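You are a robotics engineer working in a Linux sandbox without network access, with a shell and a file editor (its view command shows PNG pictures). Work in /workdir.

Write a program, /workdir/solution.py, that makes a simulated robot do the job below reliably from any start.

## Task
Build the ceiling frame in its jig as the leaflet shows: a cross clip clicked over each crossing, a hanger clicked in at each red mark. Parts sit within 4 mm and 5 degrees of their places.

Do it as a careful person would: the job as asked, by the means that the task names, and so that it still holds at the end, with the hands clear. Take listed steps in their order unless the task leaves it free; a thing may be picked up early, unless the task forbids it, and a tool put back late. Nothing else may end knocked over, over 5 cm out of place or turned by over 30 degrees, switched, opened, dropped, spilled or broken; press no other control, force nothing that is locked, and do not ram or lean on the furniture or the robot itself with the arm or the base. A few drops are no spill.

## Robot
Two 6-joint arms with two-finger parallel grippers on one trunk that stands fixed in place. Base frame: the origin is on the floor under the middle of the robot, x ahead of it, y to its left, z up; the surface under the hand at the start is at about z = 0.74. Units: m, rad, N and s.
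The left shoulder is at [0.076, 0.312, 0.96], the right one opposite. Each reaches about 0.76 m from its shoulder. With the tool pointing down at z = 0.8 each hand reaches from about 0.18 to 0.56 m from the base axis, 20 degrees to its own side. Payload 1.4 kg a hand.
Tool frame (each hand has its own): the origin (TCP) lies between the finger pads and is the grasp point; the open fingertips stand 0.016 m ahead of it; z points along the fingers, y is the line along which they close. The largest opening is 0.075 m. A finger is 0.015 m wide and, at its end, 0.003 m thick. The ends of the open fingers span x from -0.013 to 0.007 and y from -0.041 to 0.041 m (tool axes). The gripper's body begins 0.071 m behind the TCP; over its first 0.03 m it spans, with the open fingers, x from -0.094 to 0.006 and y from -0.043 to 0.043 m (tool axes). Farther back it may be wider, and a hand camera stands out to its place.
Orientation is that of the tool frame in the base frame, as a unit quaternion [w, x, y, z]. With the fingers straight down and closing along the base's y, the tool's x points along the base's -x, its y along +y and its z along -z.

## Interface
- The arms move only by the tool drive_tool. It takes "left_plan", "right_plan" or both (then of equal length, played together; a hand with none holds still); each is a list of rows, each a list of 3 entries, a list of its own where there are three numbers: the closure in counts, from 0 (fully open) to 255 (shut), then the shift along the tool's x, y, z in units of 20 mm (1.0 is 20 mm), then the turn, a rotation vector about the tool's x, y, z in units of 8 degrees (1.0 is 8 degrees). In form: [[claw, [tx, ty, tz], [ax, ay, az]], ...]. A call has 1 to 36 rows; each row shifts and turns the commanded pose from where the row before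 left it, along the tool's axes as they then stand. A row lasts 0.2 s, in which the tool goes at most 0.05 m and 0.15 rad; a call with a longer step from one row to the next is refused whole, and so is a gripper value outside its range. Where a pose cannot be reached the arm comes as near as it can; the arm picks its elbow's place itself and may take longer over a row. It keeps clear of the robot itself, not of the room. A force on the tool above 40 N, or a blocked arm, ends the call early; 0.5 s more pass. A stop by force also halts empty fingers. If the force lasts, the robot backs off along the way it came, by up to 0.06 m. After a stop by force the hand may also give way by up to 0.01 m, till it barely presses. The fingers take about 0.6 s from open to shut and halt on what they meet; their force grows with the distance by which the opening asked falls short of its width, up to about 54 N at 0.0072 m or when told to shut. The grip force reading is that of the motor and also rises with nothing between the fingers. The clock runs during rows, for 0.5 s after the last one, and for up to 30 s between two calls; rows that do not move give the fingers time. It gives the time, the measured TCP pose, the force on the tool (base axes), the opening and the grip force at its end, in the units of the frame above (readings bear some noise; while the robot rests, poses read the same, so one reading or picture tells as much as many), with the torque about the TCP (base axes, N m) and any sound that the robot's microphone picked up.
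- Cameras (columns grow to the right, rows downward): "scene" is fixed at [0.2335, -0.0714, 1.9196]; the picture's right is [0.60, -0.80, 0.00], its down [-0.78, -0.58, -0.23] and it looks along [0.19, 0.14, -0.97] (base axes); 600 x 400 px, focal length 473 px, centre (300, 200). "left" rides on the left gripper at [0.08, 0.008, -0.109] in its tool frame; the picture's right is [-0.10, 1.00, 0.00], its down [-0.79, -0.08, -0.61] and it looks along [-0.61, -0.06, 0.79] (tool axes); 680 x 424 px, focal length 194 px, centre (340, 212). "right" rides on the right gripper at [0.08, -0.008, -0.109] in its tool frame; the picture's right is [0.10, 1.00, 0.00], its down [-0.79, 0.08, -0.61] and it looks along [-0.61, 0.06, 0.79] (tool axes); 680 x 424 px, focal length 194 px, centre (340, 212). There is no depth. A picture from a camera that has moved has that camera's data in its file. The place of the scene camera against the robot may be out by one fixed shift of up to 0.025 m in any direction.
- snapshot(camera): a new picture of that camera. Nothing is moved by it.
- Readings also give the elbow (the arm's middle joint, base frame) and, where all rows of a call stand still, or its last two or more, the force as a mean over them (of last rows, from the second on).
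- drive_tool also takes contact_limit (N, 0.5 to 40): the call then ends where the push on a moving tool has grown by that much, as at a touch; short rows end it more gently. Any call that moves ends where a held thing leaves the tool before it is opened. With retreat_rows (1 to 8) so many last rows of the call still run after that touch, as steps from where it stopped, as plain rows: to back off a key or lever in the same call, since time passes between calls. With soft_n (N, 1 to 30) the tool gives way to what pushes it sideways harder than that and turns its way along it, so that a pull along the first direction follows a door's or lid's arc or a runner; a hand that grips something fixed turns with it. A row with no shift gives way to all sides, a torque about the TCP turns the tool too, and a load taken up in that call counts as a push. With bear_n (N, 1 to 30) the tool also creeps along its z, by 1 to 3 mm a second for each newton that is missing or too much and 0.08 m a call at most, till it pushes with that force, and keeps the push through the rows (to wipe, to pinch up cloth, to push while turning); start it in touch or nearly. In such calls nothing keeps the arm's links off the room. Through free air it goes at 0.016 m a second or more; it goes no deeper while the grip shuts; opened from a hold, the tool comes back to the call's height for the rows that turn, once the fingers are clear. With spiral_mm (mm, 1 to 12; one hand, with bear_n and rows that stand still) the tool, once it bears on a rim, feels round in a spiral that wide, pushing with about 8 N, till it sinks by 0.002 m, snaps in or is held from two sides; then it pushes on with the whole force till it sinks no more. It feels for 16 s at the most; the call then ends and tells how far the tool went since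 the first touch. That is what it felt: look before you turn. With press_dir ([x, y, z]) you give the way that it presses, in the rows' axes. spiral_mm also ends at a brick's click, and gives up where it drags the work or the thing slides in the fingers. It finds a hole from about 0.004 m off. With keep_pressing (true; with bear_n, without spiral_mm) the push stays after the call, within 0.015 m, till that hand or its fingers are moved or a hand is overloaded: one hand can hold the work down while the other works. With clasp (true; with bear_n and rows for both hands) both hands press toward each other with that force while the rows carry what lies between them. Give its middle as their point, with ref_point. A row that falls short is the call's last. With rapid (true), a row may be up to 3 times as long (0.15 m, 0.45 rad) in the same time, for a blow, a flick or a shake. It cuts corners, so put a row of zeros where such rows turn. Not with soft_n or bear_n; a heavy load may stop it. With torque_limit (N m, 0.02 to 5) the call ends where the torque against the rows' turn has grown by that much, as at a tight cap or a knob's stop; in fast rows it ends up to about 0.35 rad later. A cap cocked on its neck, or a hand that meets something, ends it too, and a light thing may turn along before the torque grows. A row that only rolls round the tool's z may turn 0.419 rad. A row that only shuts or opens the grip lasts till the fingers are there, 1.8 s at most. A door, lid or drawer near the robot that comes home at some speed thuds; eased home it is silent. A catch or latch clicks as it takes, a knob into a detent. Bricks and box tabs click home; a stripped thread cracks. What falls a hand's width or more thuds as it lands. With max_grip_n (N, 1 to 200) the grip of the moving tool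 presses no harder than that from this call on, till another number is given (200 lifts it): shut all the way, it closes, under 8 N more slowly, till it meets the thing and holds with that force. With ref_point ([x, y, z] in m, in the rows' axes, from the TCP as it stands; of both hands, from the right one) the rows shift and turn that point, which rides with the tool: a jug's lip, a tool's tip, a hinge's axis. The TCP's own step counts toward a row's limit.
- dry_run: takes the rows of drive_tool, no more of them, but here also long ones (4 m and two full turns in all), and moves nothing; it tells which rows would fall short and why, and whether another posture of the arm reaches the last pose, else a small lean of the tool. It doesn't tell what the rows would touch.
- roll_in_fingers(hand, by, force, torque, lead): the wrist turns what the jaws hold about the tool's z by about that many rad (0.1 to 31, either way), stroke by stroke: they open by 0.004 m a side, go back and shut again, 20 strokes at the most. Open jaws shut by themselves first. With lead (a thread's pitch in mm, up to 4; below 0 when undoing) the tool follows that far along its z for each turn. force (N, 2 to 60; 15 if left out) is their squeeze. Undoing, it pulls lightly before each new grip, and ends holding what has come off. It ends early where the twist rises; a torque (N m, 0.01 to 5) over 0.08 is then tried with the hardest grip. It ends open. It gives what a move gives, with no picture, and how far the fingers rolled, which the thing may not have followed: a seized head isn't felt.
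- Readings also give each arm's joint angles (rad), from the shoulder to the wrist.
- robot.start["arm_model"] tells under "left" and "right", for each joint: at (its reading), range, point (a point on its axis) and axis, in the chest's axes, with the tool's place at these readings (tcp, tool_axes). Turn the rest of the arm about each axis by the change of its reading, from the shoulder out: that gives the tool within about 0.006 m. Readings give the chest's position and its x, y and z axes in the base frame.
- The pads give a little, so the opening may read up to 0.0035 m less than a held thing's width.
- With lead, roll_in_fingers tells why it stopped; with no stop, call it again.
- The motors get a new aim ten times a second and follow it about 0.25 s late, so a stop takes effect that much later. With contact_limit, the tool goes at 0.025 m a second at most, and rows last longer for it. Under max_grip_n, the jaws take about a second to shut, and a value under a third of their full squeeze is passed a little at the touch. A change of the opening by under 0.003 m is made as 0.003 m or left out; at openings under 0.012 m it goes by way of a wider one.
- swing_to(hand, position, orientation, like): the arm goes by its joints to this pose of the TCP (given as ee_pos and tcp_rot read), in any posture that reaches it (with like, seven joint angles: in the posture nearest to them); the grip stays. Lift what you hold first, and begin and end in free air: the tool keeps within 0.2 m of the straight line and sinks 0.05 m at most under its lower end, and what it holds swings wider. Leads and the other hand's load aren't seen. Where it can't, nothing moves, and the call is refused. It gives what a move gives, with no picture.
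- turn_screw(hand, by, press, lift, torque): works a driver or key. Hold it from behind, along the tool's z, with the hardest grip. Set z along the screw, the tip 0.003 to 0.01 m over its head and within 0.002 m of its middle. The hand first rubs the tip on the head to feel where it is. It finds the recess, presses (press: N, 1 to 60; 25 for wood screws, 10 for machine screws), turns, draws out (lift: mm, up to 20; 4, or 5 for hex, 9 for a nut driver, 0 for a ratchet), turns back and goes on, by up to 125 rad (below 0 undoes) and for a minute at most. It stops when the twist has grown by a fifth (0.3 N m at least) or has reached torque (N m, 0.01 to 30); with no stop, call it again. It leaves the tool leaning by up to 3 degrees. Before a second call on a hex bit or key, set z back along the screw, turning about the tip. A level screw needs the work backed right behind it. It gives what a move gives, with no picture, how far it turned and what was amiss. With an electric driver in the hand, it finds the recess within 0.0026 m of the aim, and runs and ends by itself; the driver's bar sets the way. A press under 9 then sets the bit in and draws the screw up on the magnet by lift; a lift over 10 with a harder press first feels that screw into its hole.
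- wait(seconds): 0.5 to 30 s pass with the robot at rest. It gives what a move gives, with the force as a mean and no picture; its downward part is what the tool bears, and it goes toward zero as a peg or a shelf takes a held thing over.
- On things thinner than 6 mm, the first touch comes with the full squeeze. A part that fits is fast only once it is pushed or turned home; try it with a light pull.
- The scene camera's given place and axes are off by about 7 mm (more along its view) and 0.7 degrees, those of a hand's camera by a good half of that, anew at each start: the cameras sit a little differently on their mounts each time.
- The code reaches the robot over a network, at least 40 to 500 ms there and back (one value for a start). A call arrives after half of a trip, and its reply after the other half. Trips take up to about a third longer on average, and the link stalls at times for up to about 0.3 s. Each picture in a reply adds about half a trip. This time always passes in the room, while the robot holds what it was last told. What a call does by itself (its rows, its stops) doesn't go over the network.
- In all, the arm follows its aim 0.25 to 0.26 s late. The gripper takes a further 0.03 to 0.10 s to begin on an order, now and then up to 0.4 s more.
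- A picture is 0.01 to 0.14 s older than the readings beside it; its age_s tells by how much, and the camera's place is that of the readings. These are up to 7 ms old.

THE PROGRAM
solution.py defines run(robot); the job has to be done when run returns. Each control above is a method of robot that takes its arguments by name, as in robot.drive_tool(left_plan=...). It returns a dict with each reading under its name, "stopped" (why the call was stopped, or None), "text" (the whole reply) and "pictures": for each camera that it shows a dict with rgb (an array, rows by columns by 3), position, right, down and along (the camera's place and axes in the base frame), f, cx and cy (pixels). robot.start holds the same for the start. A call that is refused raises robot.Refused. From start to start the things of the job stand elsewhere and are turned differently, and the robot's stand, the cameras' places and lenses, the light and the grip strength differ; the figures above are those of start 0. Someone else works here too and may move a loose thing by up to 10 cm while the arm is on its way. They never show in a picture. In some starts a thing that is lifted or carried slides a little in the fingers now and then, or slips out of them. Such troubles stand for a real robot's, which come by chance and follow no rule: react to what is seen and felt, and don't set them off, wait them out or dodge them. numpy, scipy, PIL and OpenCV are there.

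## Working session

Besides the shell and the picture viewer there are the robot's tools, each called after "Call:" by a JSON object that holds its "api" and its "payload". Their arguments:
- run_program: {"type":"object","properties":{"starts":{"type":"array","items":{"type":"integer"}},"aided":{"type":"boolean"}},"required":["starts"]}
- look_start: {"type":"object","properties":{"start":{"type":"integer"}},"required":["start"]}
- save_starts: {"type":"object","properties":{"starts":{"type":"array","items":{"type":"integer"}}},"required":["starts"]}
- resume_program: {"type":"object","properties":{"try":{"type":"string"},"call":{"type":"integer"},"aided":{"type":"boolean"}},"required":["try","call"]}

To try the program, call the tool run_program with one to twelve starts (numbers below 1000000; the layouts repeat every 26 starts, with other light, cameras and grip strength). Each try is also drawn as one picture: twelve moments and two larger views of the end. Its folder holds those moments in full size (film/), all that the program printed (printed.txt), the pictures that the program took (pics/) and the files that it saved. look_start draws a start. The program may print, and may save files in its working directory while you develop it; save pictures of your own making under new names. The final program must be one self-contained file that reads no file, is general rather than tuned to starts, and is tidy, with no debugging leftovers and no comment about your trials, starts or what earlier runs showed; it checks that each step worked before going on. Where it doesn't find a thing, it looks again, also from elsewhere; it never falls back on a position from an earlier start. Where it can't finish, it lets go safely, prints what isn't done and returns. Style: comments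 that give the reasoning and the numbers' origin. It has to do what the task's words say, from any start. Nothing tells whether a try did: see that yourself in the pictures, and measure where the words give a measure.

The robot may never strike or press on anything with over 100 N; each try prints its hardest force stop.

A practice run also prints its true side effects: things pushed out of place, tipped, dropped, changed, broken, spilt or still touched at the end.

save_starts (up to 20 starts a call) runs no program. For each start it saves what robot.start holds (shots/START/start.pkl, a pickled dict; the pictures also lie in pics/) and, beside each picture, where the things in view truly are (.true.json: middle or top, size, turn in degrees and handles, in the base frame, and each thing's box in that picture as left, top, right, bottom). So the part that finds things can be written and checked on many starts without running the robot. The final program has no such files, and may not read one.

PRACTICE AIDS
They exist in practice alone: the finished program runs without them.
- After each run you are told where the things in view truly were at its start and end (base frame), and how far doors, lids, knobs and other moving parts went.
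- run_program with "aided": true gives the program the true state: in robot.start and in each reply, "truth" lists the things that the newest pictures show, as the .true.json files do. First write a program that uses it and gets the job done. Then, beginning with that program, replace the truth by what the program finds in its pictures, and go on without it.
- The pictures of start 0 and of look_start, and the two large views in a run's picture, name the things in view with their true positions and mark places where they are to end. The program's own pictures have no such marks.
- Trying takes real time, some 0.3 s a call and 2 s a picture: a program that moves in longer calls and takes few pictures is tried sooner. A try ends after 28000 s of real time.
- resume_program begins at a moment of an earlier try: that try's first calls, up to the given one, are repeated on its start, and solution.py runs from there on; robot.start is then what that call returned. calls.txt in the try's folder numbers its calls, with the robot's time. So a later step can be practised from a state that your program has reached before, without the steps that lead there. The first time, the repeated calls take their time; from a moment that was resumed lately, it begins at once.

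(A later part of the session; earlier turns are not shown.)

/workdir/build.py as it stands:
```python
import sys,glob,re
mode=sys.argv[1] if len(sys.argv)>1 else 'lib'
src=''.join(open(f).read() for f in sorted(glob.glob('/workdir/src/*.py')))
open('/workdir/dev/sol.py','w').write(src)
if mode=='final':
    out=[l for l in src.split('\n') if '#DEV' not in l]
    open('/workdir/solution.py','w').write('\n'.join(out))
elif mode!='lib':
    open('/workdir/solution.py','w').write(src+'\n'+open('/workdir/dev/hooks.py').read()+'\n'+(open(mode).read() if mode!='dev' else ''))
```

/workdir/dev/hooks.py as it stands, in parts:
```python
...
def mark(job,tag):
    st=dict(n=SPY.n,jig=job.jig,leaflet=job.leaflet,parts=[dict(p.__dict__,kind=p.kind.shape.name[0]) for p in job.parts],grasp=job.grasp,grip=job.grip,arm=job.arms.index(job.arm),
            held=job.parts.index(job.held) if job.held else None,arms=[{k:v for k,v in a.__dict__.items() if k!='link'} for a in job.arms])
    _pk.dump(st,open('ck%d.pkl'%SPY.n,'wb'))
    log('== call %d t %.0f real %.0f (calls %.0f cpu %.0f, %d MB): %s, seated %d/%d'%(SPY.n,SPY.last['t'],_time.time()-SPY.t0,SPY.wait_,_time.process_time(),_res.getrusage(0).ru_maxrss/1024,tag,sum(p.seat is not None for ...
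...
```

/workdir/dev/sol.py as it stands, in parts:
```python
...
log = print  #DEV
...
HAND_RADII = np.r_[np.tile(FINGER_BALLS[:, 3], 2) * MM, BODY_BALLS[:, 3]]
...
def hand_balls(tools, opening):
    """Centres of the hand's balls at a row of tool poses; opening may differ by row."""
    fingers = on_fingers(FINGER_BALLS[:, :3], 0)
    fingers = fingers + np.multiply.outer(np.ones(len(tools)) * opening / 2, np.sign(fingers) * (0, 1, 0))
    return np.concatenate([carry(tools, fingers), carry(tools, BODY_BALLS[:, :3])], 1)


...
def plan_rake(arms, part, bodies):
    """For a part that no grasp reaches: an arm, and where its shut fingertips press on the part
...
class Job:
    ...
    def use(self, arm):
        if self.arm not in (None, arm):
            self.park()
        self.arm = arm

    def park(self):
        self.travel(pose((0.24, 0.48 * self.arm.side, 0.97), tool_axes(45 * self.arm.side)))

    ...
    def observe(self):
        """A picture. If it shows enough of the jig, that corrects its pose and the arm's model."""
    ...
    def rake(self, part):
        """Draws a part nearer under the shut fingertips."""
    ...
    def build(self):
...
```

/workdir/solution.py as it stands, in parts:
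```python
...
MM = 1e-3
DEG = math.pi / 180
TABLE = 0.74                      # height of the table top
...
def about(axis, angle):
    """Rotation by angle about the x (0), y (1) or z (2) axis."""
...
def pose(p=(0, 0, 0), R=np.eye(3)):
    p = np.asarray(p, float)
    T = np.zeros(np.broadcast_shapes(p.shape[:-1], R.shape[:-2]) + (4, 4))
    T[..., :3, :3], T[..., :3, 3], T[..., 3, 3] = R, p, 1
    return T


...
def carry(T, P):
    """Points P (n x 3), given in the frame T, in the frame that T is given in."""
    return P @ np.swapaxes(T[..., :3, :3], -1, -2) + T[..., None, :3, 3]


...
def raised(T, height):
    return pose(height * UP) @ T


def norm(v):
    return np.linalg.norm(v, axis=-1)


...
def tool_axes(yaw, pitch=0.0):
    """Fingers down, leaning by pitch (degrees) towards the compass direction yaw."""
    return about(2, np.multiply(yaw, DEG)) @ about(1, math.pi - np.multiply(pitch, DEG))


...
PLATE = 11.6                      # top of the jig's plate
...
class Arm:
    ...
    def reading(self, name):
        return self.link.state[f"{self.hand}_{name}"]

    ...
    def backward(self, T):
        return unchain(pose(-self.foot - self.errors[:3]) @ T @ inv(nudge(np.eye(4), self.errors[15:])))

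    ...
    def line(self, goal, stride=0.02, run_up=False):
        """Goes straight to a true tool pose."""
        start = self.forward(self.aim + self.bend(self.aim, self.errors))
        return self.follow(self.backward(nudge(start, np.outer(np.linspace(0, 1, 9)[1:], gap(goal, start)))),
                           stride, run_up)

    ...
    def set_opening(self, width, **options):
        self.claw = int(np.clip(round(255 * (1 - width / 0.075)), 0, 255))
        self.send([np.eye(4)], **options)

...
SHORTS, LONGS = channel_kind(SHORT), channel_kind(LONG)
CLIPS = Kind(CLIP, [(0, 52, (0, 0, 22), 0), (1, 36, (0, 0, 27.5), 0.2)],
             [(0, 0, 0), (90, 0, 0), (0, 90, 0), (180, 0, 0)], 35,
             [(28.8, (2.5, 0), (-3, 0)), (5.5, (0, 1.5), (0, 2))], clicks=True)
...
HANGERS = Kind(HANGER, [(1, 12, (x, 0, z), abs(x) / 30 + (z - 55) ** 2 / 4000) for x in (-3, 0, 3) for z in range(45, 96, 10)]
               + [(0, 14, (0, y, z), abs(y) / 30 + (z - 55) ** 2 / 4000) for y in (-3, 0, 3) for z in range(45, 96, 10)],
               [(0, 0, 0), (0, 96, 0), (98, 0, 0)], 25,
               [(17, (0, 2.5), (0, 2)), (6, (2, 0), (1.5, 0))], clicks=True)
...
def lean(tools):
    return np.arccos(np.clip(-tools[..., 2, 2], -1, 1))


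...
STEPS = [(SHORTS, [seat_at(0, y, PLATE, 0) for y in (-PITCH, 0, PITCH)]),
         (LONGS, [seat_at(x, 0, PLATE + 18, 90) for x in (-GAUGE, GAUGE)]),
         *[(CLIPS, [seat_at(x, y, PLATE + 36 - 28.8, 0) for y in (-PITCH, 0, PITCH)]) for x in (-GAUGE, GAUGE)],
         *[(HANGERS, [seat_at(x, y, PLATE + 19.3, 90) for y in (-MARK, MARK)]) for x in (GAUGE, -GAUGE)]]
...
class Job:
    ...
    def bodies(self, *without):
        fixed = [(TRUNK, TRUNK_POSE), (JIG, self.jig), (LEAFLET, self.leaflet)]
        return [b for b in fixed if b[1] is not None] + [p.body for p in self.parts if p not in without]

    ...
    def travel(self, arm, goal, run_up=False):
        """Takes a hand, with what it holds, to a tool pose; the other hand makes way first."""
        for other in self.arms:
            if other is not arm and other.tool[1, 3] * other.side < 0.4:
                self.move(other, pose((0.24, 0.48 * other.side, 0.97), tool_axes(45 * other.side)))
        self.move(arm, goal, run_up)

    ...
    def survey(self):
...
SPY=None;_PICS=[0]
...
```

```bash
cd /workdir && cat > dev/x7.py <<'E'
def truth_near(p):
    t=min(SPY.truth,key=lambda t:norm(np.array(t['centre'])-p[:3])); return t['name'],t['centre'],t['yaw'],t['tilt']
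def touch(job,arm,pitch,roll):
    job.use(arm); arm.set_opening(0.03)
    T=pose(job.jig[:3,3]+(0.06,0.03*arm.side,0),tool_axes(-30*arm.side,pitch)@about(2,roll*DEG))
    low=(hand_balls(T[None],.03)[0,:,2]-HAND_RADII); k=low.argmin(); T=raised(T,TABLE+PLATE*MM-low.min())
    job.travel(raised(T,.03),run_up=True); job.observe()
    for d in (5,-5,-15,-25,-35):
        arm.line(raised(T,d*MM),.005); t=arm.tool; low=(hand_balls(t[None],.03)[0,:,2]-HAND_RADII)
        log('touch',pitch,roll,d,'lean %.1f'%(lean(t)/DEG),'tcp h %.1f'%((t[2,3]-TABLE)/MM-PLATE),'up in tool',t[2,:3].round(3).tolist(),'ball',low.argmin()-len(low),'%.1f'%((low.min()-TABLE)/MM-PLATE),arm.reading('force'))
        if (t[2,3]-T[2,3])/MM-d>12: break
    arm.line(raised(T,.03))
def _run(robot):
    job=Job(robot)
    if _START in (18,22): STEPS[2:4]=[]
    if _START==5:
        job.survey(0); mark(job,'surveyed')
        for pitch,roll in((55,0),(70,0),(85,0),(80,90),(80,-90)):
            try: touch(job,job.arms[0],pitch,roll)
            except Trouble as t: log('touch failed',t)
        for kind in (CLIPS,CLIPS,CLIPS,HANGERS,SHORTS,CLIPS):
            p=max((p for p in job.parts if p.kind is kind and not p.misses),key=lambda p:min(norm(p.pose[:3,3]-a.foot) for a in job.arms)); p.misses=1
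            pl=plan_rake(job.arms,p,job.bodies(p)); c=carry(p.pose,kind.shape.middle[None])[0]
            log('RAKE',truth_near(c),pl and (pl[0].hand,lean(pl[1])/DEG,pl[0].backward(pl[1]),pl[2]))
            try: job.rake(p)
            except Trouble as t: log('rake failed',t)
            c=carry(p.pose,kind.shape.middle[None])[0]; log('AFTER',c,truth_near(c)); mark(job,'raked')
        return
    job.build(); job.park()
E
python build.py dev/x7.py; python -c "import ast;ast.parse(open('solution.py').read())"; python -m pyflakes solution.py 2>&1 | head
```

```text
python3.13: No module named pyflakes
```

Call:
{"api": "run_program", "payload": {"starts": [5,18,22,15], "aided": true}}

```text
start 5: the program ran to its end; ended at 320 s after 140 calls; force stops 0; side effects: none; picture: runs/015_start5/film.png
truly, at the start (base frame, m): short ceiling channel middle [0.427, 0.269, 0.749], turned -4.0 degrees; short ceiling channel middle [0.462, 0.347, 0.749], turned 0.0 degrees; short ceiling channel middle [0.512, 0.512, 0.749], turned -174.0 degrees; long ceiling channel middle [0.516, -0.219, 0.749], turned 2.0 degrees; long ceiling channel middle [0.486, -0.317, 0.749], turned -179.0 degrees; gold cross clip middle [0.631, 0.293, 0.755], turned -18.0 degrees; gold cross clip middle [0.631, 0.166, 0.755], turned 154.0 degrees; gold cross clip middle [0.66, 0.082, 0.755], turned 163.0 degrees; gold cross clip middle [0.646, -0.022, 0.755], turned 15.0 degrees; gold cross clip middle [0.681, -0.114, 0.755], turned -96.0 degrees; gold cross clip middle [0.606, -0.13, 0.755], turned 114.0 degrees; ceiling hanger middle [0.344, -0.466, 0.753], turned 76.0 degrees; ceiling hanger middle [0.392, -0.428, 0.753], turned -119.0 degrees; ceiling hanger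 middle [0.52, -0.398, 0.753], turned -14.0 degrees; ceiling hanger middle [0.59, -0.482, 0.753], turned 178.0 degrees
truly, at the end (base frame, m): short ceiling channel middle [0.427, 0.269, 0.749], turned -4.0 degrees; short ceiling channel middle [0.462, 0.347, 0.749], turned 0.0 degrees; short ceiling channel middle [0.512, 0.512, 0.749], turned -174.0 degrees; long ceiling channel middle [0.516, -0.219, 0.749], turned 2.0 degrees; long ceiling channel middle [0.486, -0.317, 0.749], turned -179.0 degrees; gold cross clip middle [0.631, 0.293, 0.755], turned -18.0 degrees; gold cross clip middle [0.631, 0.166, 0.755], turned 154.0 degrees; gold cross clip middle [0.625, 0.091, 0.755], turned 164.0 degrees; gold cross clip middle [0.613, -0.046, 0.755], turned 16.0 degrees; gold cross clip middle [0.662, -0.145, 0.755], turned -98.0 degrees; gold cross clip middle [0.606, -0.13, 0.755], turned 114.0 degrees; ceiling hanger middle [0.344, -0.466, 0.753], turned 76.0 degrees; ceiling hanger middle [0.392, -0.428, 0.753], turned -119.0 degrees; ceiling hanger middle [0.52, -0.398, 0.753], turned -14.0 degrees; ceiling hanger middle [0.485, -0.468, 0.753], turned 178.0 degrees

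start 18: the program ran to its end; ended at 670 s after 360 calls; force stops 0; side effects: none; picture: runs/015_start18/film.png
truly, at the start (base frame, m): short ceiling channel middle [0.307, 0.326, 0.749], turned 3.0 degrees; short ceiling channel middle [0.341, 0.395, 0.749], turned -1.0 degrees; short ceiling channel middle [0.342, 0.553, 0.749], turned -50.0 degrees; long ceiling channel middle [0.37, -0.19, 0.749], turned 0.0 degrees; long ceiling channel middle [0.365, -0.257, 0.749], turned 1.0 degrees; gold cross clip middle [0.64, 0.343, 0.755], turned -171.0 degrees; gold cross clip middle [0.517, 0.2, 0.755], turned -112.0 degrees; gold cross clip middle [0.54, 0.111, 0.755], turned -147.0 degrees; gold cross clip middle [0.565, 0.045, 0.755], turned 5.0 degrees; gold cross clip middle [0.553, -0.028, 0.755], turned -32.0 degrees; gold cross clip middle [0.535, -0.108, 0.755], turned -41.0 degrees; ceiling hanger middle [0.227, -0.362, 0.753], turned -4.0 degrees; ceiling hanger middle [0.375, -0.451, 0.753], turned 92.0 degrees; ceiling hanger middle [0.328, -0.339, 0.792], turned -69.0 degrees; ceiling hanger middle [0.478, -0.368, 0.753], turned -88.0 degrees
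truly, at the end (base frame, m): short ceiling channel middle [0.336, 0.2, 0.761], turned 0.0 degrees; short ceiling channel middle [0.336, -0.049, 0.761], turned 0.0 degrees; short ceiling channel middle [0.336, 0.076, 0.761], turned -180.0 degrees; long ceiling channel middle [0.274, 0.076, 0.779], turned 90.0 degrees; long ceiling channel middle [0.394, 0.074, 0.779], turned 90.0 degrees; gold cross clip middle [0.64, 0.343, 0.755], turned -171.0 degrees; gold cross clip middle [0.517, 0.2, 0.755], turned -112.0 degrees; gold cross clip middle [0.54, 0.111, 0.755], turned -147.0 degrees; gold cross clip middle [0.565, 0.045, 0.755], turned 5.0 degrees; gold cross clip middle [0.553, -0.028, 0.755], turned -32.0 degrees; gold cross clip middle [0.535, -0.108, 0.755], turned -41.0 degrees; ceiling hanger middle [0.274, 0.138, 0.825], turned -90.0 degrees; ceiling hanger middle [0.394, 0.137, 0.825], turned -90.0 degrees; ceiling hanger middle [0.394, 0.012, 0.825], turned -90.0 degrees; ceiling hanger middle [0.274, 0.013, 0.825], turned -90.0 degrees
Trouble: no free way for the hand
Trouble: no free way for the hand
Trouble: no free way for the hand
Trouble: no free way for the hand

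start 22: the program ran to its end; ended at 374 s after 177 calls; force stops 0; side effects: none; picture: runs/015_start22/film.png
truly, at the start (base frame, m): short ceiling channel middle [0.319, 0.311, 0.749], turned 3.0 degrees; short ceiling channel middle [0.311, 0.405, 0.749], turned -4.0 degrees; short ceiling channel middle [0.374, 0.55, 0.749], turned -159.0 degrees; long ceiling channel middle [0.346, -0.185, 0.749], turned -1.0 degrees; long ceiling channel middle [0.365, -0.257, 0.749], turned 1.0 degrees; gold cross clip middle [0.537, 0.304, 0.755], turned 5.0 degrees; gold cross clip middle [0.53, 0.207, 0.755], turned -140.0 degrees; gold cross clip middle [0.563, 0.125, 0.755], turned -100.0 degrees; gold cross clip middle [0.533, 0.038, 0.755], turned 3.0 degrees; gold cross clip middle [0.543, -0.065, 0.755], turned -8.0 degrees; gold cross clip middle [0.532, -0.121, 0.755], turned 3.0 degrees; ceiling hanger middle [0.234, -0.338, 0.753], turned 179.0 degrees; ceiling hanger middle [0.325, -0.34, 0.792], turned -94.0 degrees; ceiling hanger middle [0.419, -0.435, 0.753], turned -84.0 degrees; ceiling hanger middle [0.405, -0.336, 0.753], turned -44.0 degrees; leaflet middle [0.708, 0.042, 0.873], turned -87.0 degrees
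truly, at the end (base frame, m): short ceiling channel middle [0.336, 0.075, 0.761], turned 0.0 degrees; short ceiling channel middle [0.336, -0.049, 0.761], turned 0.0 degrees; short ceiling channel middle [0.336, 0.2, 0.761], turned -180.0 degrees; long ceiling channel middle [0.275, 0.076, 0.779], turned 90.0 degrees; long ceiling channel middle [0.365, -0.257, 0.749], turned 1.0 degrees; gold cross clip middle [0.537, 0.304, 0.755], turned 5.0 degrees; gold cross clip middle [0.53, 0.207, 0.755], turned -140.0 degrees; gold cross clip middle [0.563, 0.125, 0.755], turned -100.0 degrees; gold cross clip middle [0.533, 0.038, 0.755], turned 3.0 degrees; gold cross clip middle [0.543, -0.065, 0.755], turned -8.0 degrees; gold cross clip middle [0.532, -0.121, 0.755], turned 3.0 degrees; ceiling hanger middle [0.234, -0.338, 0.753], turned 179.0 degrees; ceiling hanger middle [0.325, -0.34, 0.792], turned -94.0 degrees; ceiling hanger middle [0.419, -0.435, 0.753], turned -84.0 degrees; ceiling hanger middle [0.405, -0.336, 0.753], turned -44.0 degrees
Trouble: a short channel is not where it was
Trouble: no room for the planned grip
Trouble: a short channel is not where it was
Trouble: a short channel is not where it was
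Trouble: a long channel is out of reach
Trouble: a long channel is out of reach
Trouble: a long channel is out of reach
Trouble: a long channel is out of reach
Trouble: a long channel is out of reach
Trouble: a long channel is out of reach
Trouble: a long channel is out of reach
Trouble: a long channel is out of reach
Trouble: a long channel is out of reach

start 15: the program ran to its end; ended at 852 s after 410 calls; force stops 0; side effects: cf short2 is still touched; picture: runs/015_start15/film.png
truly, at the start (base frame, m): short ceiling channel middle [0.347, 0.273, 0.749], turned 3.0 degrees; short ceiling channel middle [0.421, 0.38, 0.749], turned -4.0 degrees; short ceiling channel middle [0.492, 0.47, 0.749], turned -176.0 degrees; long ceiling channel middle [0.369, -0.233, 0.749], turned -1.0 degrees; long ceiling channel middle [0.457, -0.33, 0.749], turned -4.0 degrees; gold cross clip middle [0.539, 0.256, 0.755], turned -56.0 degrees; gold cross clip middle [0.528, 0.185, 0.755], turned 10.0 degrees; gold cross clip middle [0.525, 0.127, 0.755], turned -2.0 degrees; gold cross clip middle [0.524, -0.018, 0.755], turned -3.0 degrees; gold cross clip middle [0.508, -0.098, 0.755], turned -15.0 degrees; gold cross clip middle [0.576, -0.166, 0.755], turned -5.0 degrees; ceiling hanger middle [0.214, -0.441, 0.753], turned 131.0 degrees; ceiling hanger middle [0.32, -0.444, 0.753], turned 32.0 degrees; ceiling hanger middle [0.392, -0.492, 0.753], turned -121.0 degrees; ceiling hanger middle [0.523, -0.49, 0.753], turned -132.0 degrees
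truly, at the end (base frame, m): short ceiling channel middle [0.336, -0.1, 0.761], turned 0.0 degrees; short ceiling channel middle [0.278, 0.533, 0.937], turned 48.0 degrees; short ceiling channel middle [0.336, 0.026, 0.761], turned 0.0 degrees; long ceiling channel middle [0.369, -0.233, 0.749], turned -1.0 degrees; long ceiling channel middle [0.457, -0.33, 0.749], turned -4.0 degrees; gold cross clip middle [0.54, 0.256, 0.755], turned -56.0 degrees; gold cross clip middle [0.526, -0.018, 0.755], turned -5.0 degrees; gold cross clip middle [0.509, -0.098, 0.755], turned -15.0 degrees; gold cross clip middle [0.576, -0.166, 0.755], turned -5.0 degrees; ceiling hanger middle [0.214, -0.441, 0.753], turned 131.0 degrees; ceiling hanger middle [0.32, -0.444, 0.753], turned 32.0 degrees; ceiling hanger middle [0.392, -0.492, 0.753], turned -121.0 degrees; ceiling hanger middle [0.523, -0.49, 0.753], turned -132.0 degrees
Trouble: a short channel does not go in
Trouble: a short channel does not go in
Trouble: a short channel does not go in
Trouble: a short channel is not where it was
Trouble: the part has slipped in the fingers
Trouble: no place for the held part
Trouble: no place for the held part
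Trouble: no place for the held part
Trouble: no place for the held part
Trouble: no place for the held part
Trouble: the part has slipped in the fingers
Trouble: a short channel does not go in
Trouble: no place for the held part
Trouble: no place for the held part
Trouble: no place for the held part
Trouble: no place for the held part
Trouble: no place for the held part
Trouble: no place for the held part
Trouble: no place for the held part
Trouble: no place for the held part
```

```bash
cd /workdir; grep -v "^      #" runs/015_start18/dev.txt | cut -c1-170 | awk '/picked hanger/{f=1} f' | head -150
```

```text
picked hanger right lean 7 0.014 [ 0.2 -0.5 -1.3  1.6  0.3 -0.5]
  aim [ 2.4 -3.9  6.4 -0.1 -0.4 -0.2] worst 4.0 seat [-0.6  0.8]
  aim [-0.2  0.8 -1.5  0.   0.8  0.2] worst 0.9 seat [-0.7  0.5]
== call 160 t 288 real 604 (calls 533 cpu 52, 291 MB): aimed, seated 5/14
   rim 17 [161] [-0.2 -1.6  3. ] [-0.8  0.   0.2] F [ 0.  -0.5  1. ] M [0.01 0.   0.01] 0.014
   rim 5 [162] [ 0.4 -1.5  2.3] [-0.6 -0.1  0.2] F [-0.7 -0.4  3.6] M [ 0.02 -0.02  0.01] 0.014
   light [163] [ 0.1 -1.2  2.1] [-0.7 -0.2  0.2] F [0.7 0.8 6.1] M [ 0.02 -0.05  0.01] 0.014
   seen [-0.5 -0.9  2.4 -0.7 -0.3  0.5]
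   F 8 [165] [ 0.2 -1.9  1.7] [-0.7 -0.3  0.3] F [-0.4 -0.7  9.2] M [-0.01 -0.02  0.  ] 0.014
   F 13 [166] [ 0.5 -2.5  0.7] [-0.8 -0.3  0.3] F [-2.2 -1.6 13.1] M [ 0.   -0.04 -0.01] 0.014
   [167] heard: snap
   F 18 [167] [-0.4 -2.  -0.5] [-1.  -0.3  0.4] F [-0.6 -0.7 18.8] M [ 0.23 -0.18  0.04] 0.014
== call 170 t 309 real 639 (calls 568 cpu 52, 291 MB): advanced, seated 6/14
picked hanger right lean 38 0.0112 [-1.6  0.1  2.9 -0.   0.3  0. ]
== call 187 t 341 real 686 (calls 612 cpu 56, 332 MB): advanced, seated 6/14
picked hanger left lean 1 0.014 [-0.1  0.4  1.1  1.1 -0.   0.2]
  aim [ 0.2 -1.6  4.6  0.2  1.2 -0.3] worst 2.5 seat [-0.6 -0.1]
  aim [-0.9  0.6 -1.   0.   0.1 -0. ] worst 0.9 seat [-0.3 -0.1]
== call 201 t 369 real 727 (calls 651 cpu 58, 332 MB): aimed, seated 6/14
   rim 17 [202] [-1.3  2.   4.6] [ 0.1  0.4 -0.3] F [-1.5  0.2 -1. ] M [-0.03 -0.    0.01] 0.014
   rim 5 [203] [-0.9 -1.   0.8] [-0.7  0.1 -0.1] F [ 0.4 -0.7  3.1] M [ 0.01  0.02 -0.02] 0.014
   light [204] [-0.7 -0.4  0.7] [-0.6  0.3 -0.1] F [-0.3  0.   3.8] M [0.05 0.02 0.  ] 0.014
   seen [-0.8 -0.2  0.9 -0.8  0.3  0.3]
   F 8 [206] [-1.3 -0.4 -0.1] [-0.5  0.2 -0.1] F [-0.4  0.5  8.3] M [-0.    0.01 -0.02] 0.014
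   F 13 [207] [-1.4 -0.2 -0.6] [-0.4  0.3 -0.2] F [-2.3  0.8 11.9] M [ 0.03 -0.05  0.05] 0.014
   [208] heard: snap
   F 18 [208] [-1.6 -0.6 -2.4] [-0.3  0.3 -0.2] F [-0.1  1.  17.1] M [ 0.12 -0.14  0.04] 0.014
== call 211 t 389 real 762 (calls 686 cpu 58, 332 MB): advanced, seated 7/14
picked hanger right lean 36 0.0111 [ 0.6 -0.5  1.1  1.   0.3 -0.5]
== call 229 t 421 real 809 (calls 730 cpu 61, 335 MB): advanced, seated 7/14
>>> [230] Trouble: no free way for the hand
picked hanger right lean 2 0.014 [ 0.1  0.8 -0.3 -0.   0.5 -0.4]
  aim [ 0.1 -1.2 -1.1 -0.8  0.7 -0.2] worst 1.3 seat [-0.3 -0. ]
== call 242 t 445 real 848 (calls 766 cpu 64, 335 MB): aimed, seated 7/14
   rim 17 [243] [-0.5 -2.5  3.8] [-0.8 -0.1 -0.3] F [ 1.4  1.7 -0.6] M [-0.02 -0.   -0.03] 0.014
   rim 5 [244] [ 1.1 -0.8 -0.7] [-0.2 -0.2 -0.2] F [1.1 0.9 4.7] M [-0.02  0.01  0.  ] 0.014
   light [245] [ 0.8 -0.6 -0.7] [-0.4 -0.3 -0.1] F [-0.7 -0.8  4.6] M [0.   0.01 0.02] 0.014
   seen [-0.   0.1  1.4 -0.2 -1.1  0.4]
   F 8 [247] [ 1.3 -0.7  0.8] [-0.3 -0.9 -0. ] F [-1.4 -1.1  8.5] M [-0.01  0.01  0.01] 0.014
   F 13 [248] [ 1.5 -0.8  0. ] [-0.5 -0.8 -0. ] F [-1.6 -1.6 13.5] M [-0.01 -0.04  0.02] 0.014
   [249] heard: snap
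   F 18 [249] [ 1.6 -1.5 -1.3] [-0.6 -0.8 -0. ] F [-0.8 -1.4 18.9] M [ 0.27 -0.09 -0.03] 0.014
== call 252 t 466 real 899 (calls 817 cpu 64, 335 MB): advanced, seated 8/14
>>> [261] Trouble: no free way for the hand
>>> [273] Trouble: no free way for the hand
   hanger 0.59 0.65 [ 0.16 -0.36  0.76] -0.1
   hanger 0.56 0.39 [ 0.6  -0.15  0.76] -0.1
   hanger 0.54 0.43 [ 0.6  -0.11  0.76] -0.1
   hanger 0.54 0.61 [ 0.15 -0.36  0.76] -0.1
   hanger 0.53 0.35 [ 0.6  -0.13  0.76] -0.1
   hanger 0.49 0.33 [ 0.6  -0.01  0.76] -0.1
   hanger 0.49 0.65 [0.81 0.3  0.76] -0.1
   hanger 0.49 0.36 [ 0.6  -0.15  0.76] -0.1
   hanger 0.42 0.31 [0.61 0.06 0.74] 1.0
   hanger 0.41 0.37 [0.68 0.29 0.74] 1.0
   hanger 0.39 0.32 [0.61 0.28 0.74] 1.0
   hanger 0.39 0.35 [ 0.61 -0.12  0.74] 1.0
   hanger 0.38 0.34 [0.68 0.28 0.74] 1.0
   hanger 0.37 0.27 [ 0.61 -0.09  0.74] 1.0
   hanger 0.37 0.21 [ 0.37 -0.14  0.74] 1.0
   hanger 0.37 0.27 [0.61 0.17 0.74] 1.0
   hanger 0.37 0.30 [ 0.6  -0.02  0.74] 1.0
== call 317 t 570 real 1072 (calls 971 cpu 83, 335 MB): advanced, seated 8/15
picked hanger right lean 36 0.0111 [-0.9 -0.2 -0.3  0.5 -0.6 -0.5]
   [334] right hand out of reach, approached as far as the arm can: row 1 (row 1: the arm would meet the robot's body; short by 0.007 m and 0.0 rad)
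== call 335 t 616 real 1140 (calls 1036 cpu 87, 376 MB): advanced, seated 8/15
>>> [335] Trouble: no free way for the hand
picked hanger left lean 1 0.014 [-0.   0.5  0.2  0.5 -0.3 -0.1]
  aim [-1.2 -0.7  0.5  0.9  1.3  0.1] worst 1.2 seat [-0.2  0.3]
== call 349 t 647 real 1187 (calls 1080 cpu 89, 376 MB): aimed, seated 8/15
   rim 17 [350] [-1.2  1.9  6. ] [ 0.3  0.4 -0.5] F [-0.6 -0.2 -0.7] M [0.04 0.02 0.  ] 0.014
   rim 5 [351] [-1.  -0.4 -0.6] [-0.4  0.7 -0.2] F [-0.7  0.2  2.1] M [ 0.03  0.02 -0.02] 0.014
   light [352] [-1.  -0.3 -0.8] [-0.3  0.7 -0.2] F [0.3 0.  2.9] M [ 0.03  0.01 -0.03] 0.014
   seen [-1.   0.6  0.2 -0.8  0.7  0.2]
   F 8 [354] [-1.   0.8 -0.4] [-0.3  0.4 -0.2] F [-0.8  1.2  9.3] M [0.   0.03 0.  ] 0.014
   F 13 [355] [-1.1  0.8 -0.8] [-0.3  0.4 -0.2] F [ 0.6  0.2 13.7] M [-0.01  0.06  0.  ] 0.014
   [356] heard: snap
   F 18 [356] [-0.9  1.1 -2. ] [ 0.2  0.7 -0.2] F [ 2.1  0.  16.3] M [-0.16  0.05 -0.02] 0.014
== call 359 t 666 real 1227 (calls 1120 cpu 90, 376 MB): advanced, seated 9/15
```

```bash
cd /workdir && grep -v "^      #" runs/015_start5/dev.txt | cut -c1-200 | grep -v "^   clip 0\.[0-9]* 0\.[0-5]" | head -120
```

```text
   long channel 0.83 0.84 [ 0.51 -0.24  0.74] 1.0
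   long channel 0.79 0.86 [ 0.47 -0.34  0.74] 1.0
   short channel 0.85 0.86 [0.45 0.25 0.74] 1.0
   short channel 0.76 0.83 [0.49 0.33 0.74] 1.0
   short channel 0.75 0.71 [0.54 0.49 0.74] 1.0
   short channel 0.67 0.63 [0.53 0.49 0.74] 1.0
   short channel 0.61 0.48 [0.47 0.28 0.74] 1.0
   short channel 0.60 0.43 [0.48 0.28 0.74] 1.0
   short channel 0.57 0.52 [0.48 0.49 0.74] 1.0
   short channel 0.56 0.39 [0.28 0.07 0.74] 1.0
   short channel 0.56 0.42 [ 0.28 -0.    0.74] 1.0
   clip 0.76 0.76 [ 0.6  -0.16  0.74] 1.0
   clip 0.74 0.79 [ 0.65 -0.05  0.74] 1.0
   clip 0.71 0.83 [0.64 0.14 0.74] 1.0
   clip 0.70 0.80 [0.65 0.26 0.74] 1.0
   clip 0.68 0.84 [0.67 0.05 0.74] 1.0
   clip 0.66 0.73 [ 0.68 -0.14  0.74] 1.0
   hanger 0.70 0.83 [ 0.4  -0.4   0.76] -0.1
   hanger 0.70 0.83 [ 0.45 -0.4   0.76] -0.1
   hanger 0.69 0.59 [0.33 0.27 0.76] -0.1
   hanger 0.68 0.76 [ 0.31 -0.53  0.76] -0.1
   hanger 0.67 0.58 [ 0.34 -0.24  0.76] -0.1
   hanger 0.67 0.58 [ 0.67 -0.25  0.76] -0.1
   hanger 0.67 0.59 [0.33 0.27 0.76] -0.1
   hanger 0.66 0.83 [ 0.61 -0.51  0.76] -0.1
   hanger 0.65 0.52 [0.56 0.24 0.76] -0.1
   hanger 0.64 0.64 [ 0.3  -0.53  0.76] -0.1
   hanger 0.63 0.62 [ 0.57 -0.24  0.76] -0.1
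   hanger 0.63 0.64 [ 0.65 -0.25  0.76] -0.1
   hanger 0.62 0.58 [0.44 0.26 0.76] -0.1
   hanger 0.62 0.65 [ 0.67 -0.25  0.76] -0.1
   hanger 0.62 0.59 [ 0.3  -0.33  0.76] -0.1
   hanger 0.62 0.62 [0.45 0.26 0.76] -0.1
   hanger 0.61 0.58 [ 0.63 -0.33  0.76] -0.1
   hanger 0.61 0.59 [ 0.32 -0.33  0.76] -0.1
   hanger 0.61 0.58 [ 0.34 -0.24  0.76] -0.1
   hanger 0.61 0.58 [0.5  0.25 0.76] -0.1
   hanger 0.61 0.57 [ 0.41 -0.33  0.76] -0.1
   hanger 0.61 0.59 [0.36 0.27 0.76] -0.1
   hanger 0.61 0.67 [ 0.65 -0.25  0.76] -0.1
   hanger 0.60 0.55 [ 0.6  -0.24  0.76] -0.1
   hanger 0.60 0.56 [ 0.43 -0.24  0.76] -0.1
== call 45 t 67 real 208 (calls 157 cpu 31, 290 MB): surveyed, seated 0/15
touch 55 0 5 lean 54.6 tcp h 39.0 up in tool [-0.815, 0.004, -0.579] ball -3 5.2 [-0.8, -0.6, 0.6]
touch 55 0 -5 lean 54.4 tcp h 29.4 up in tool [-0.813, 0.004, -0.583] ball -3 -3.8 [0.0, -0.5, 0.6]
touch 55 0 -15 lean 54.6 tcp h 19.8 up in tool [-0.816, 0.003, -0.579] ball -3 -14.1 [-0.8, 0.3, 0.4]
touch 55 0 -25 lean 55.1 tcp h 12.5 up in tool [-0.82, 0.002, -0.572] ball -3 -22.5 [-3.6, 2.1, 4.6]
touch 55 0 -35 lean 55.3 tcp h 11.6 up in tool [-0.822, 0.0, -0.57] ball -3 -23.8 [-6.0, 2.5, 13.5]
touch 70 0 5 lean 69.9 tcp h 75.0 up in tool [-0.939, -0.001, -0.343] ball -3 4.4 [-0.8, -0.1, 1.7]
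touch 70 0 -5 lean 69.7 tcp h 66.0 up in tool [-0.938, 0.001, -0.347] ball -3 -4.0 [-0.6, 0.7, 0.5]
touch 70 0 -15 lean 69.7 tcp h 56.7 up in tool [-0.938, 0.001, -0.347] ball -3 -13.3 [0.4, 0.9, -0.2]
touch 70 0 -25 lean 69.6 tcp h 50.9 up in tool [-0.937, 0.002, -0.349] ball -3 -18.8 [-3.4, 1.2, 9.7]
touch 70 0 -35 lean 69.6 tcp h 49.7 up in tool [-0.937, 0.002, -0.349] ball -3 -20.1 [-10.2, 5.7, 24.2]
touch 85 0 5 lean 84.6 tcp h 108.2 up in tool [-0.996, 0.003, -0.094] ball -3 5.1 [-1.1, 1.2, 0.1]
touch 85 0 -5 lean 84.3 tcp h 98.0 up in tool [-0.995, 0.006, -0.099] ball -3 -4.5 [0.5, 0.7, 0.5]
   [69] left hand out of reach, approached as far as the arm can: row 2 (row 2: joint 4 at its end (1 is at the shoulder); short by 0.004 m and 0.017 rad)
touch 85 0 -15 lean 84.3 tcp h 97.1 up in tool [-0.995, 0.005, -0.1] ball -3 -5.2 [-0.5, 0.2, 1.2]
   [70] left hand out of reach, approached as far as the arm can: row 5 (row 5: joint 4 at its end (1 is at the shoulder); short by 0.003 m and 0.017 rad)
touch 85 0 -25 lean 83.7 tcp h 92.4 up in tool [-0.994, 0.001, -0.109] ball -3 -8.9 [-1.1, -0.2, 0.6]
   [75] left hand out of reach, approached as far as the arm can: row 4 (row 4: joint 4 at its end (1 is at the shoulder); short by 0.007 m and 0.017 rad)
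touch 80 90 5 lean 78.1 tcp h 78.6 up in tool [0.0, 0.979, -0.206] ball -8 36.9 [0.6, 0.3, 1.5]
   [80] left hand out of reach, approached as far as the arm can: row 5 (row 5: joint 4 at its end (1 is at the shoulder); short by 0.005 m and 0.017 rad)
touch 80 -90 5 lean 77.9 tcp h 89.0 up in tool [0.0, -0.978, -0.209] ball -6 47.6 [-0.3, 0.7, 0.5]
RAKE ('gold cross clip', [0.66, 0.082, 0.755], 163.0, 0) ('left', np.float64(29.99999999999999), array([-0.31,  1.13,  0.99,  0.51,  0.11, -1.39]), array([-0.04,  0.01,  0.  ]))
   clip 0.73 0.82 [0.63 0.07 0.74] 1.0
   clip 0.67 0.75 [0.63 0.07 0.77] -1.0
AFTER [0.63 0.06 0.75] ('gold cross clip', [0.625, 0.091, 0.755], 164.0, 0)
== call 96 t 193 real 425 (calls 362 cpu 43, 290 MB): raked, seated 0/15
RAKE ('gold cross clip', [0.646, -0.022, 0.755], 15.0, 0) ('right', np.float64(40.000000000000014), array([ 0.48,  1.18,  1.02,  0.25,  0.14, -1.4 ]), array([-0.03, -0.03,  0.  ]))
   clip 0.79 0.79 [ 0.62 -0.07  0.74] 1.0
   clip 0.60 0.76 [ 0.61 -0.07  0.77] -1.0
   clip 0.59 0.61 [ 0.65 -0.1   0.76] 0.8
   clip 0.56 0.61 [ 0.66 -0.09  0.76] 0.9
   clip 0.55 0.65 [ 0.59 -0.1   0.78] -0.6
   clip 0.53 0.71 [ 0.59 -0.08  0.76] 1.0
AFTER [ 0.61 -0.07  0.75] ('gold cross clip', [0.613, -0.046, 0.755], 16.0, 0)
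== call 111 t 236 real 494 (calls 422 cpu 52, 290 MB): raked, seated 0/15
RAKE ('gold cross clip', [0.681, -0.114, 0.755], -96.0, 0) ('right', np.float64(40.000000000000014), array([ 0.14,  1.15,  1.07,  0.22, -0.08,  1.48]), array([-0.02, -0.03,  0.  ]))
   clip 0.78 0.79 [ 0.66 -0.17  0.74] 1.0
   clip 0.73 0.63 [ 0.67 -0.2   0.75] 0.8
   clip 0.70 0.71 [ 0.64 -0.17  0.75] 0.0
   clip 0.69 0.69 [ 0.65 -0.18  0.75] 0.8
   clip 0.67 0.69 [ 0.67 -0.21  0.75] 0.8
   clip 0.65 0.69 [ 0.65 -0.17  0.76] 0.8
   clip 0.64 0.74 [ 0.66 -0.17  0.77] -1.0
   clip 0.60 0.61 [ 0.67 -0.22  0.75] 0.9
   clip 0.58 0.62 [ 0.65 -0.17  0.76] 0.8
   clip 0.58 0.61 [ 0.69 -0.21  0.75] 0.9
   clip 0.57 0.60 [ 0.64 -0.19  0.76] 0.8
AFTER [ 0.66 -0.17  0.75] ('gold cross clip', [0.662, -0.145, 0.755], -98.0, 0)
== call 125 t 272 real 536 (calls 457 cpu 60, 290 MB): raked, seated 0/15
RAKE ('ceiling hanger', [0.59, -0.482, 0.753], 178.0, 96) ('right', np.float64(20.00000000000001), array([-0.29,  1.07,  1.1 ,  0.64,  0.08, -1.35]), array([-0.14,  0.02,  0.  ]))
   hanger 0.72 0.75 [ 0.51 -0.49  0.76] -0.1
   hanger 0.70 0.84 [ 0.51 -0.49  0.76] -0.0
   hanger 0.63 0.60 [ 0.39 -0.48  0.76] -0.1
   hanger 0.58 0.63 [ 0.39 -0.48  0.76] -0.1
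   hanger 0.51 0.51 [ 0.41 -0.4   0.8 ] -0.3
   hanger 0.47 0.52 [ 0.37 -0.47  0.76] -0.1
   hanger 0.47 0.46 [ 0.37 -0.47  0.77] -0.2
   hanger 0.46 0.49 [ 0.37 -0.47  0.78] -0.4
   hanger 0.46 0.62 [ 0.4  -0.39  0.8 ] -0.3
   hanger 0.45 0.37 [ 0.43 -0.43  0.8 ] -0.3
   hanger 0.43 0.48 [ 0.48 -0.49  0.74] 0.9
   hanger 0.43 0.50 [ 0.43 -0.42  0.79] -0.2
   hanger 0.41 0.50 [ 0.45 -0.5   0.74] 1.0
   hanger 0.40 0.46 [ 0.43 -0.49  0.74] 1.0
   hanger 0.39 0.50 [ 0.43 -0.47  0.74] 1.0
   hanger 0.38 0.53 [ 0.49 -0.48  0.76] -0.1
   hanger 0.38 0.81 [ 0.53 -0.49  0.76] -0.1
   hanger 0.38 0.53 [ 0.45 -0.5   0.74] 1.0
   hanger 0.38 0.39 [ 0.5  -0.43  0.77] 0.7
   hanger 0.38 0.43 [ 0.39 -0.41  0.77] 0.9
   hanger 0.38 0.45 [ 0.34 -0.47  0.79] -0.3
   hanger 0.38 0.51 [ 0.37 -0.43  0.76] 0.9
   hanger 0.38 0.53 [ 0.36 -0.47  0.76] -0.1
   hanger 0.38 0.42 [ 0.43 -0.42  0.79] -0.4
   hanger 0.37 0.41 [ 0.35 -0.46  0.77] 0.7
AFTER [ 0.46 -0.49  0.75] ('ceiling hanger', [0.485, -0.468, 0.753], 178.0, 96)
== call 140 t 320 real 590 (calls 499 cpu 72, 290 MB): raked, seated 0/15
RAKE ('short ceiling channel', [0.512, 0.512, 0.749], -174.0, 0) None
```

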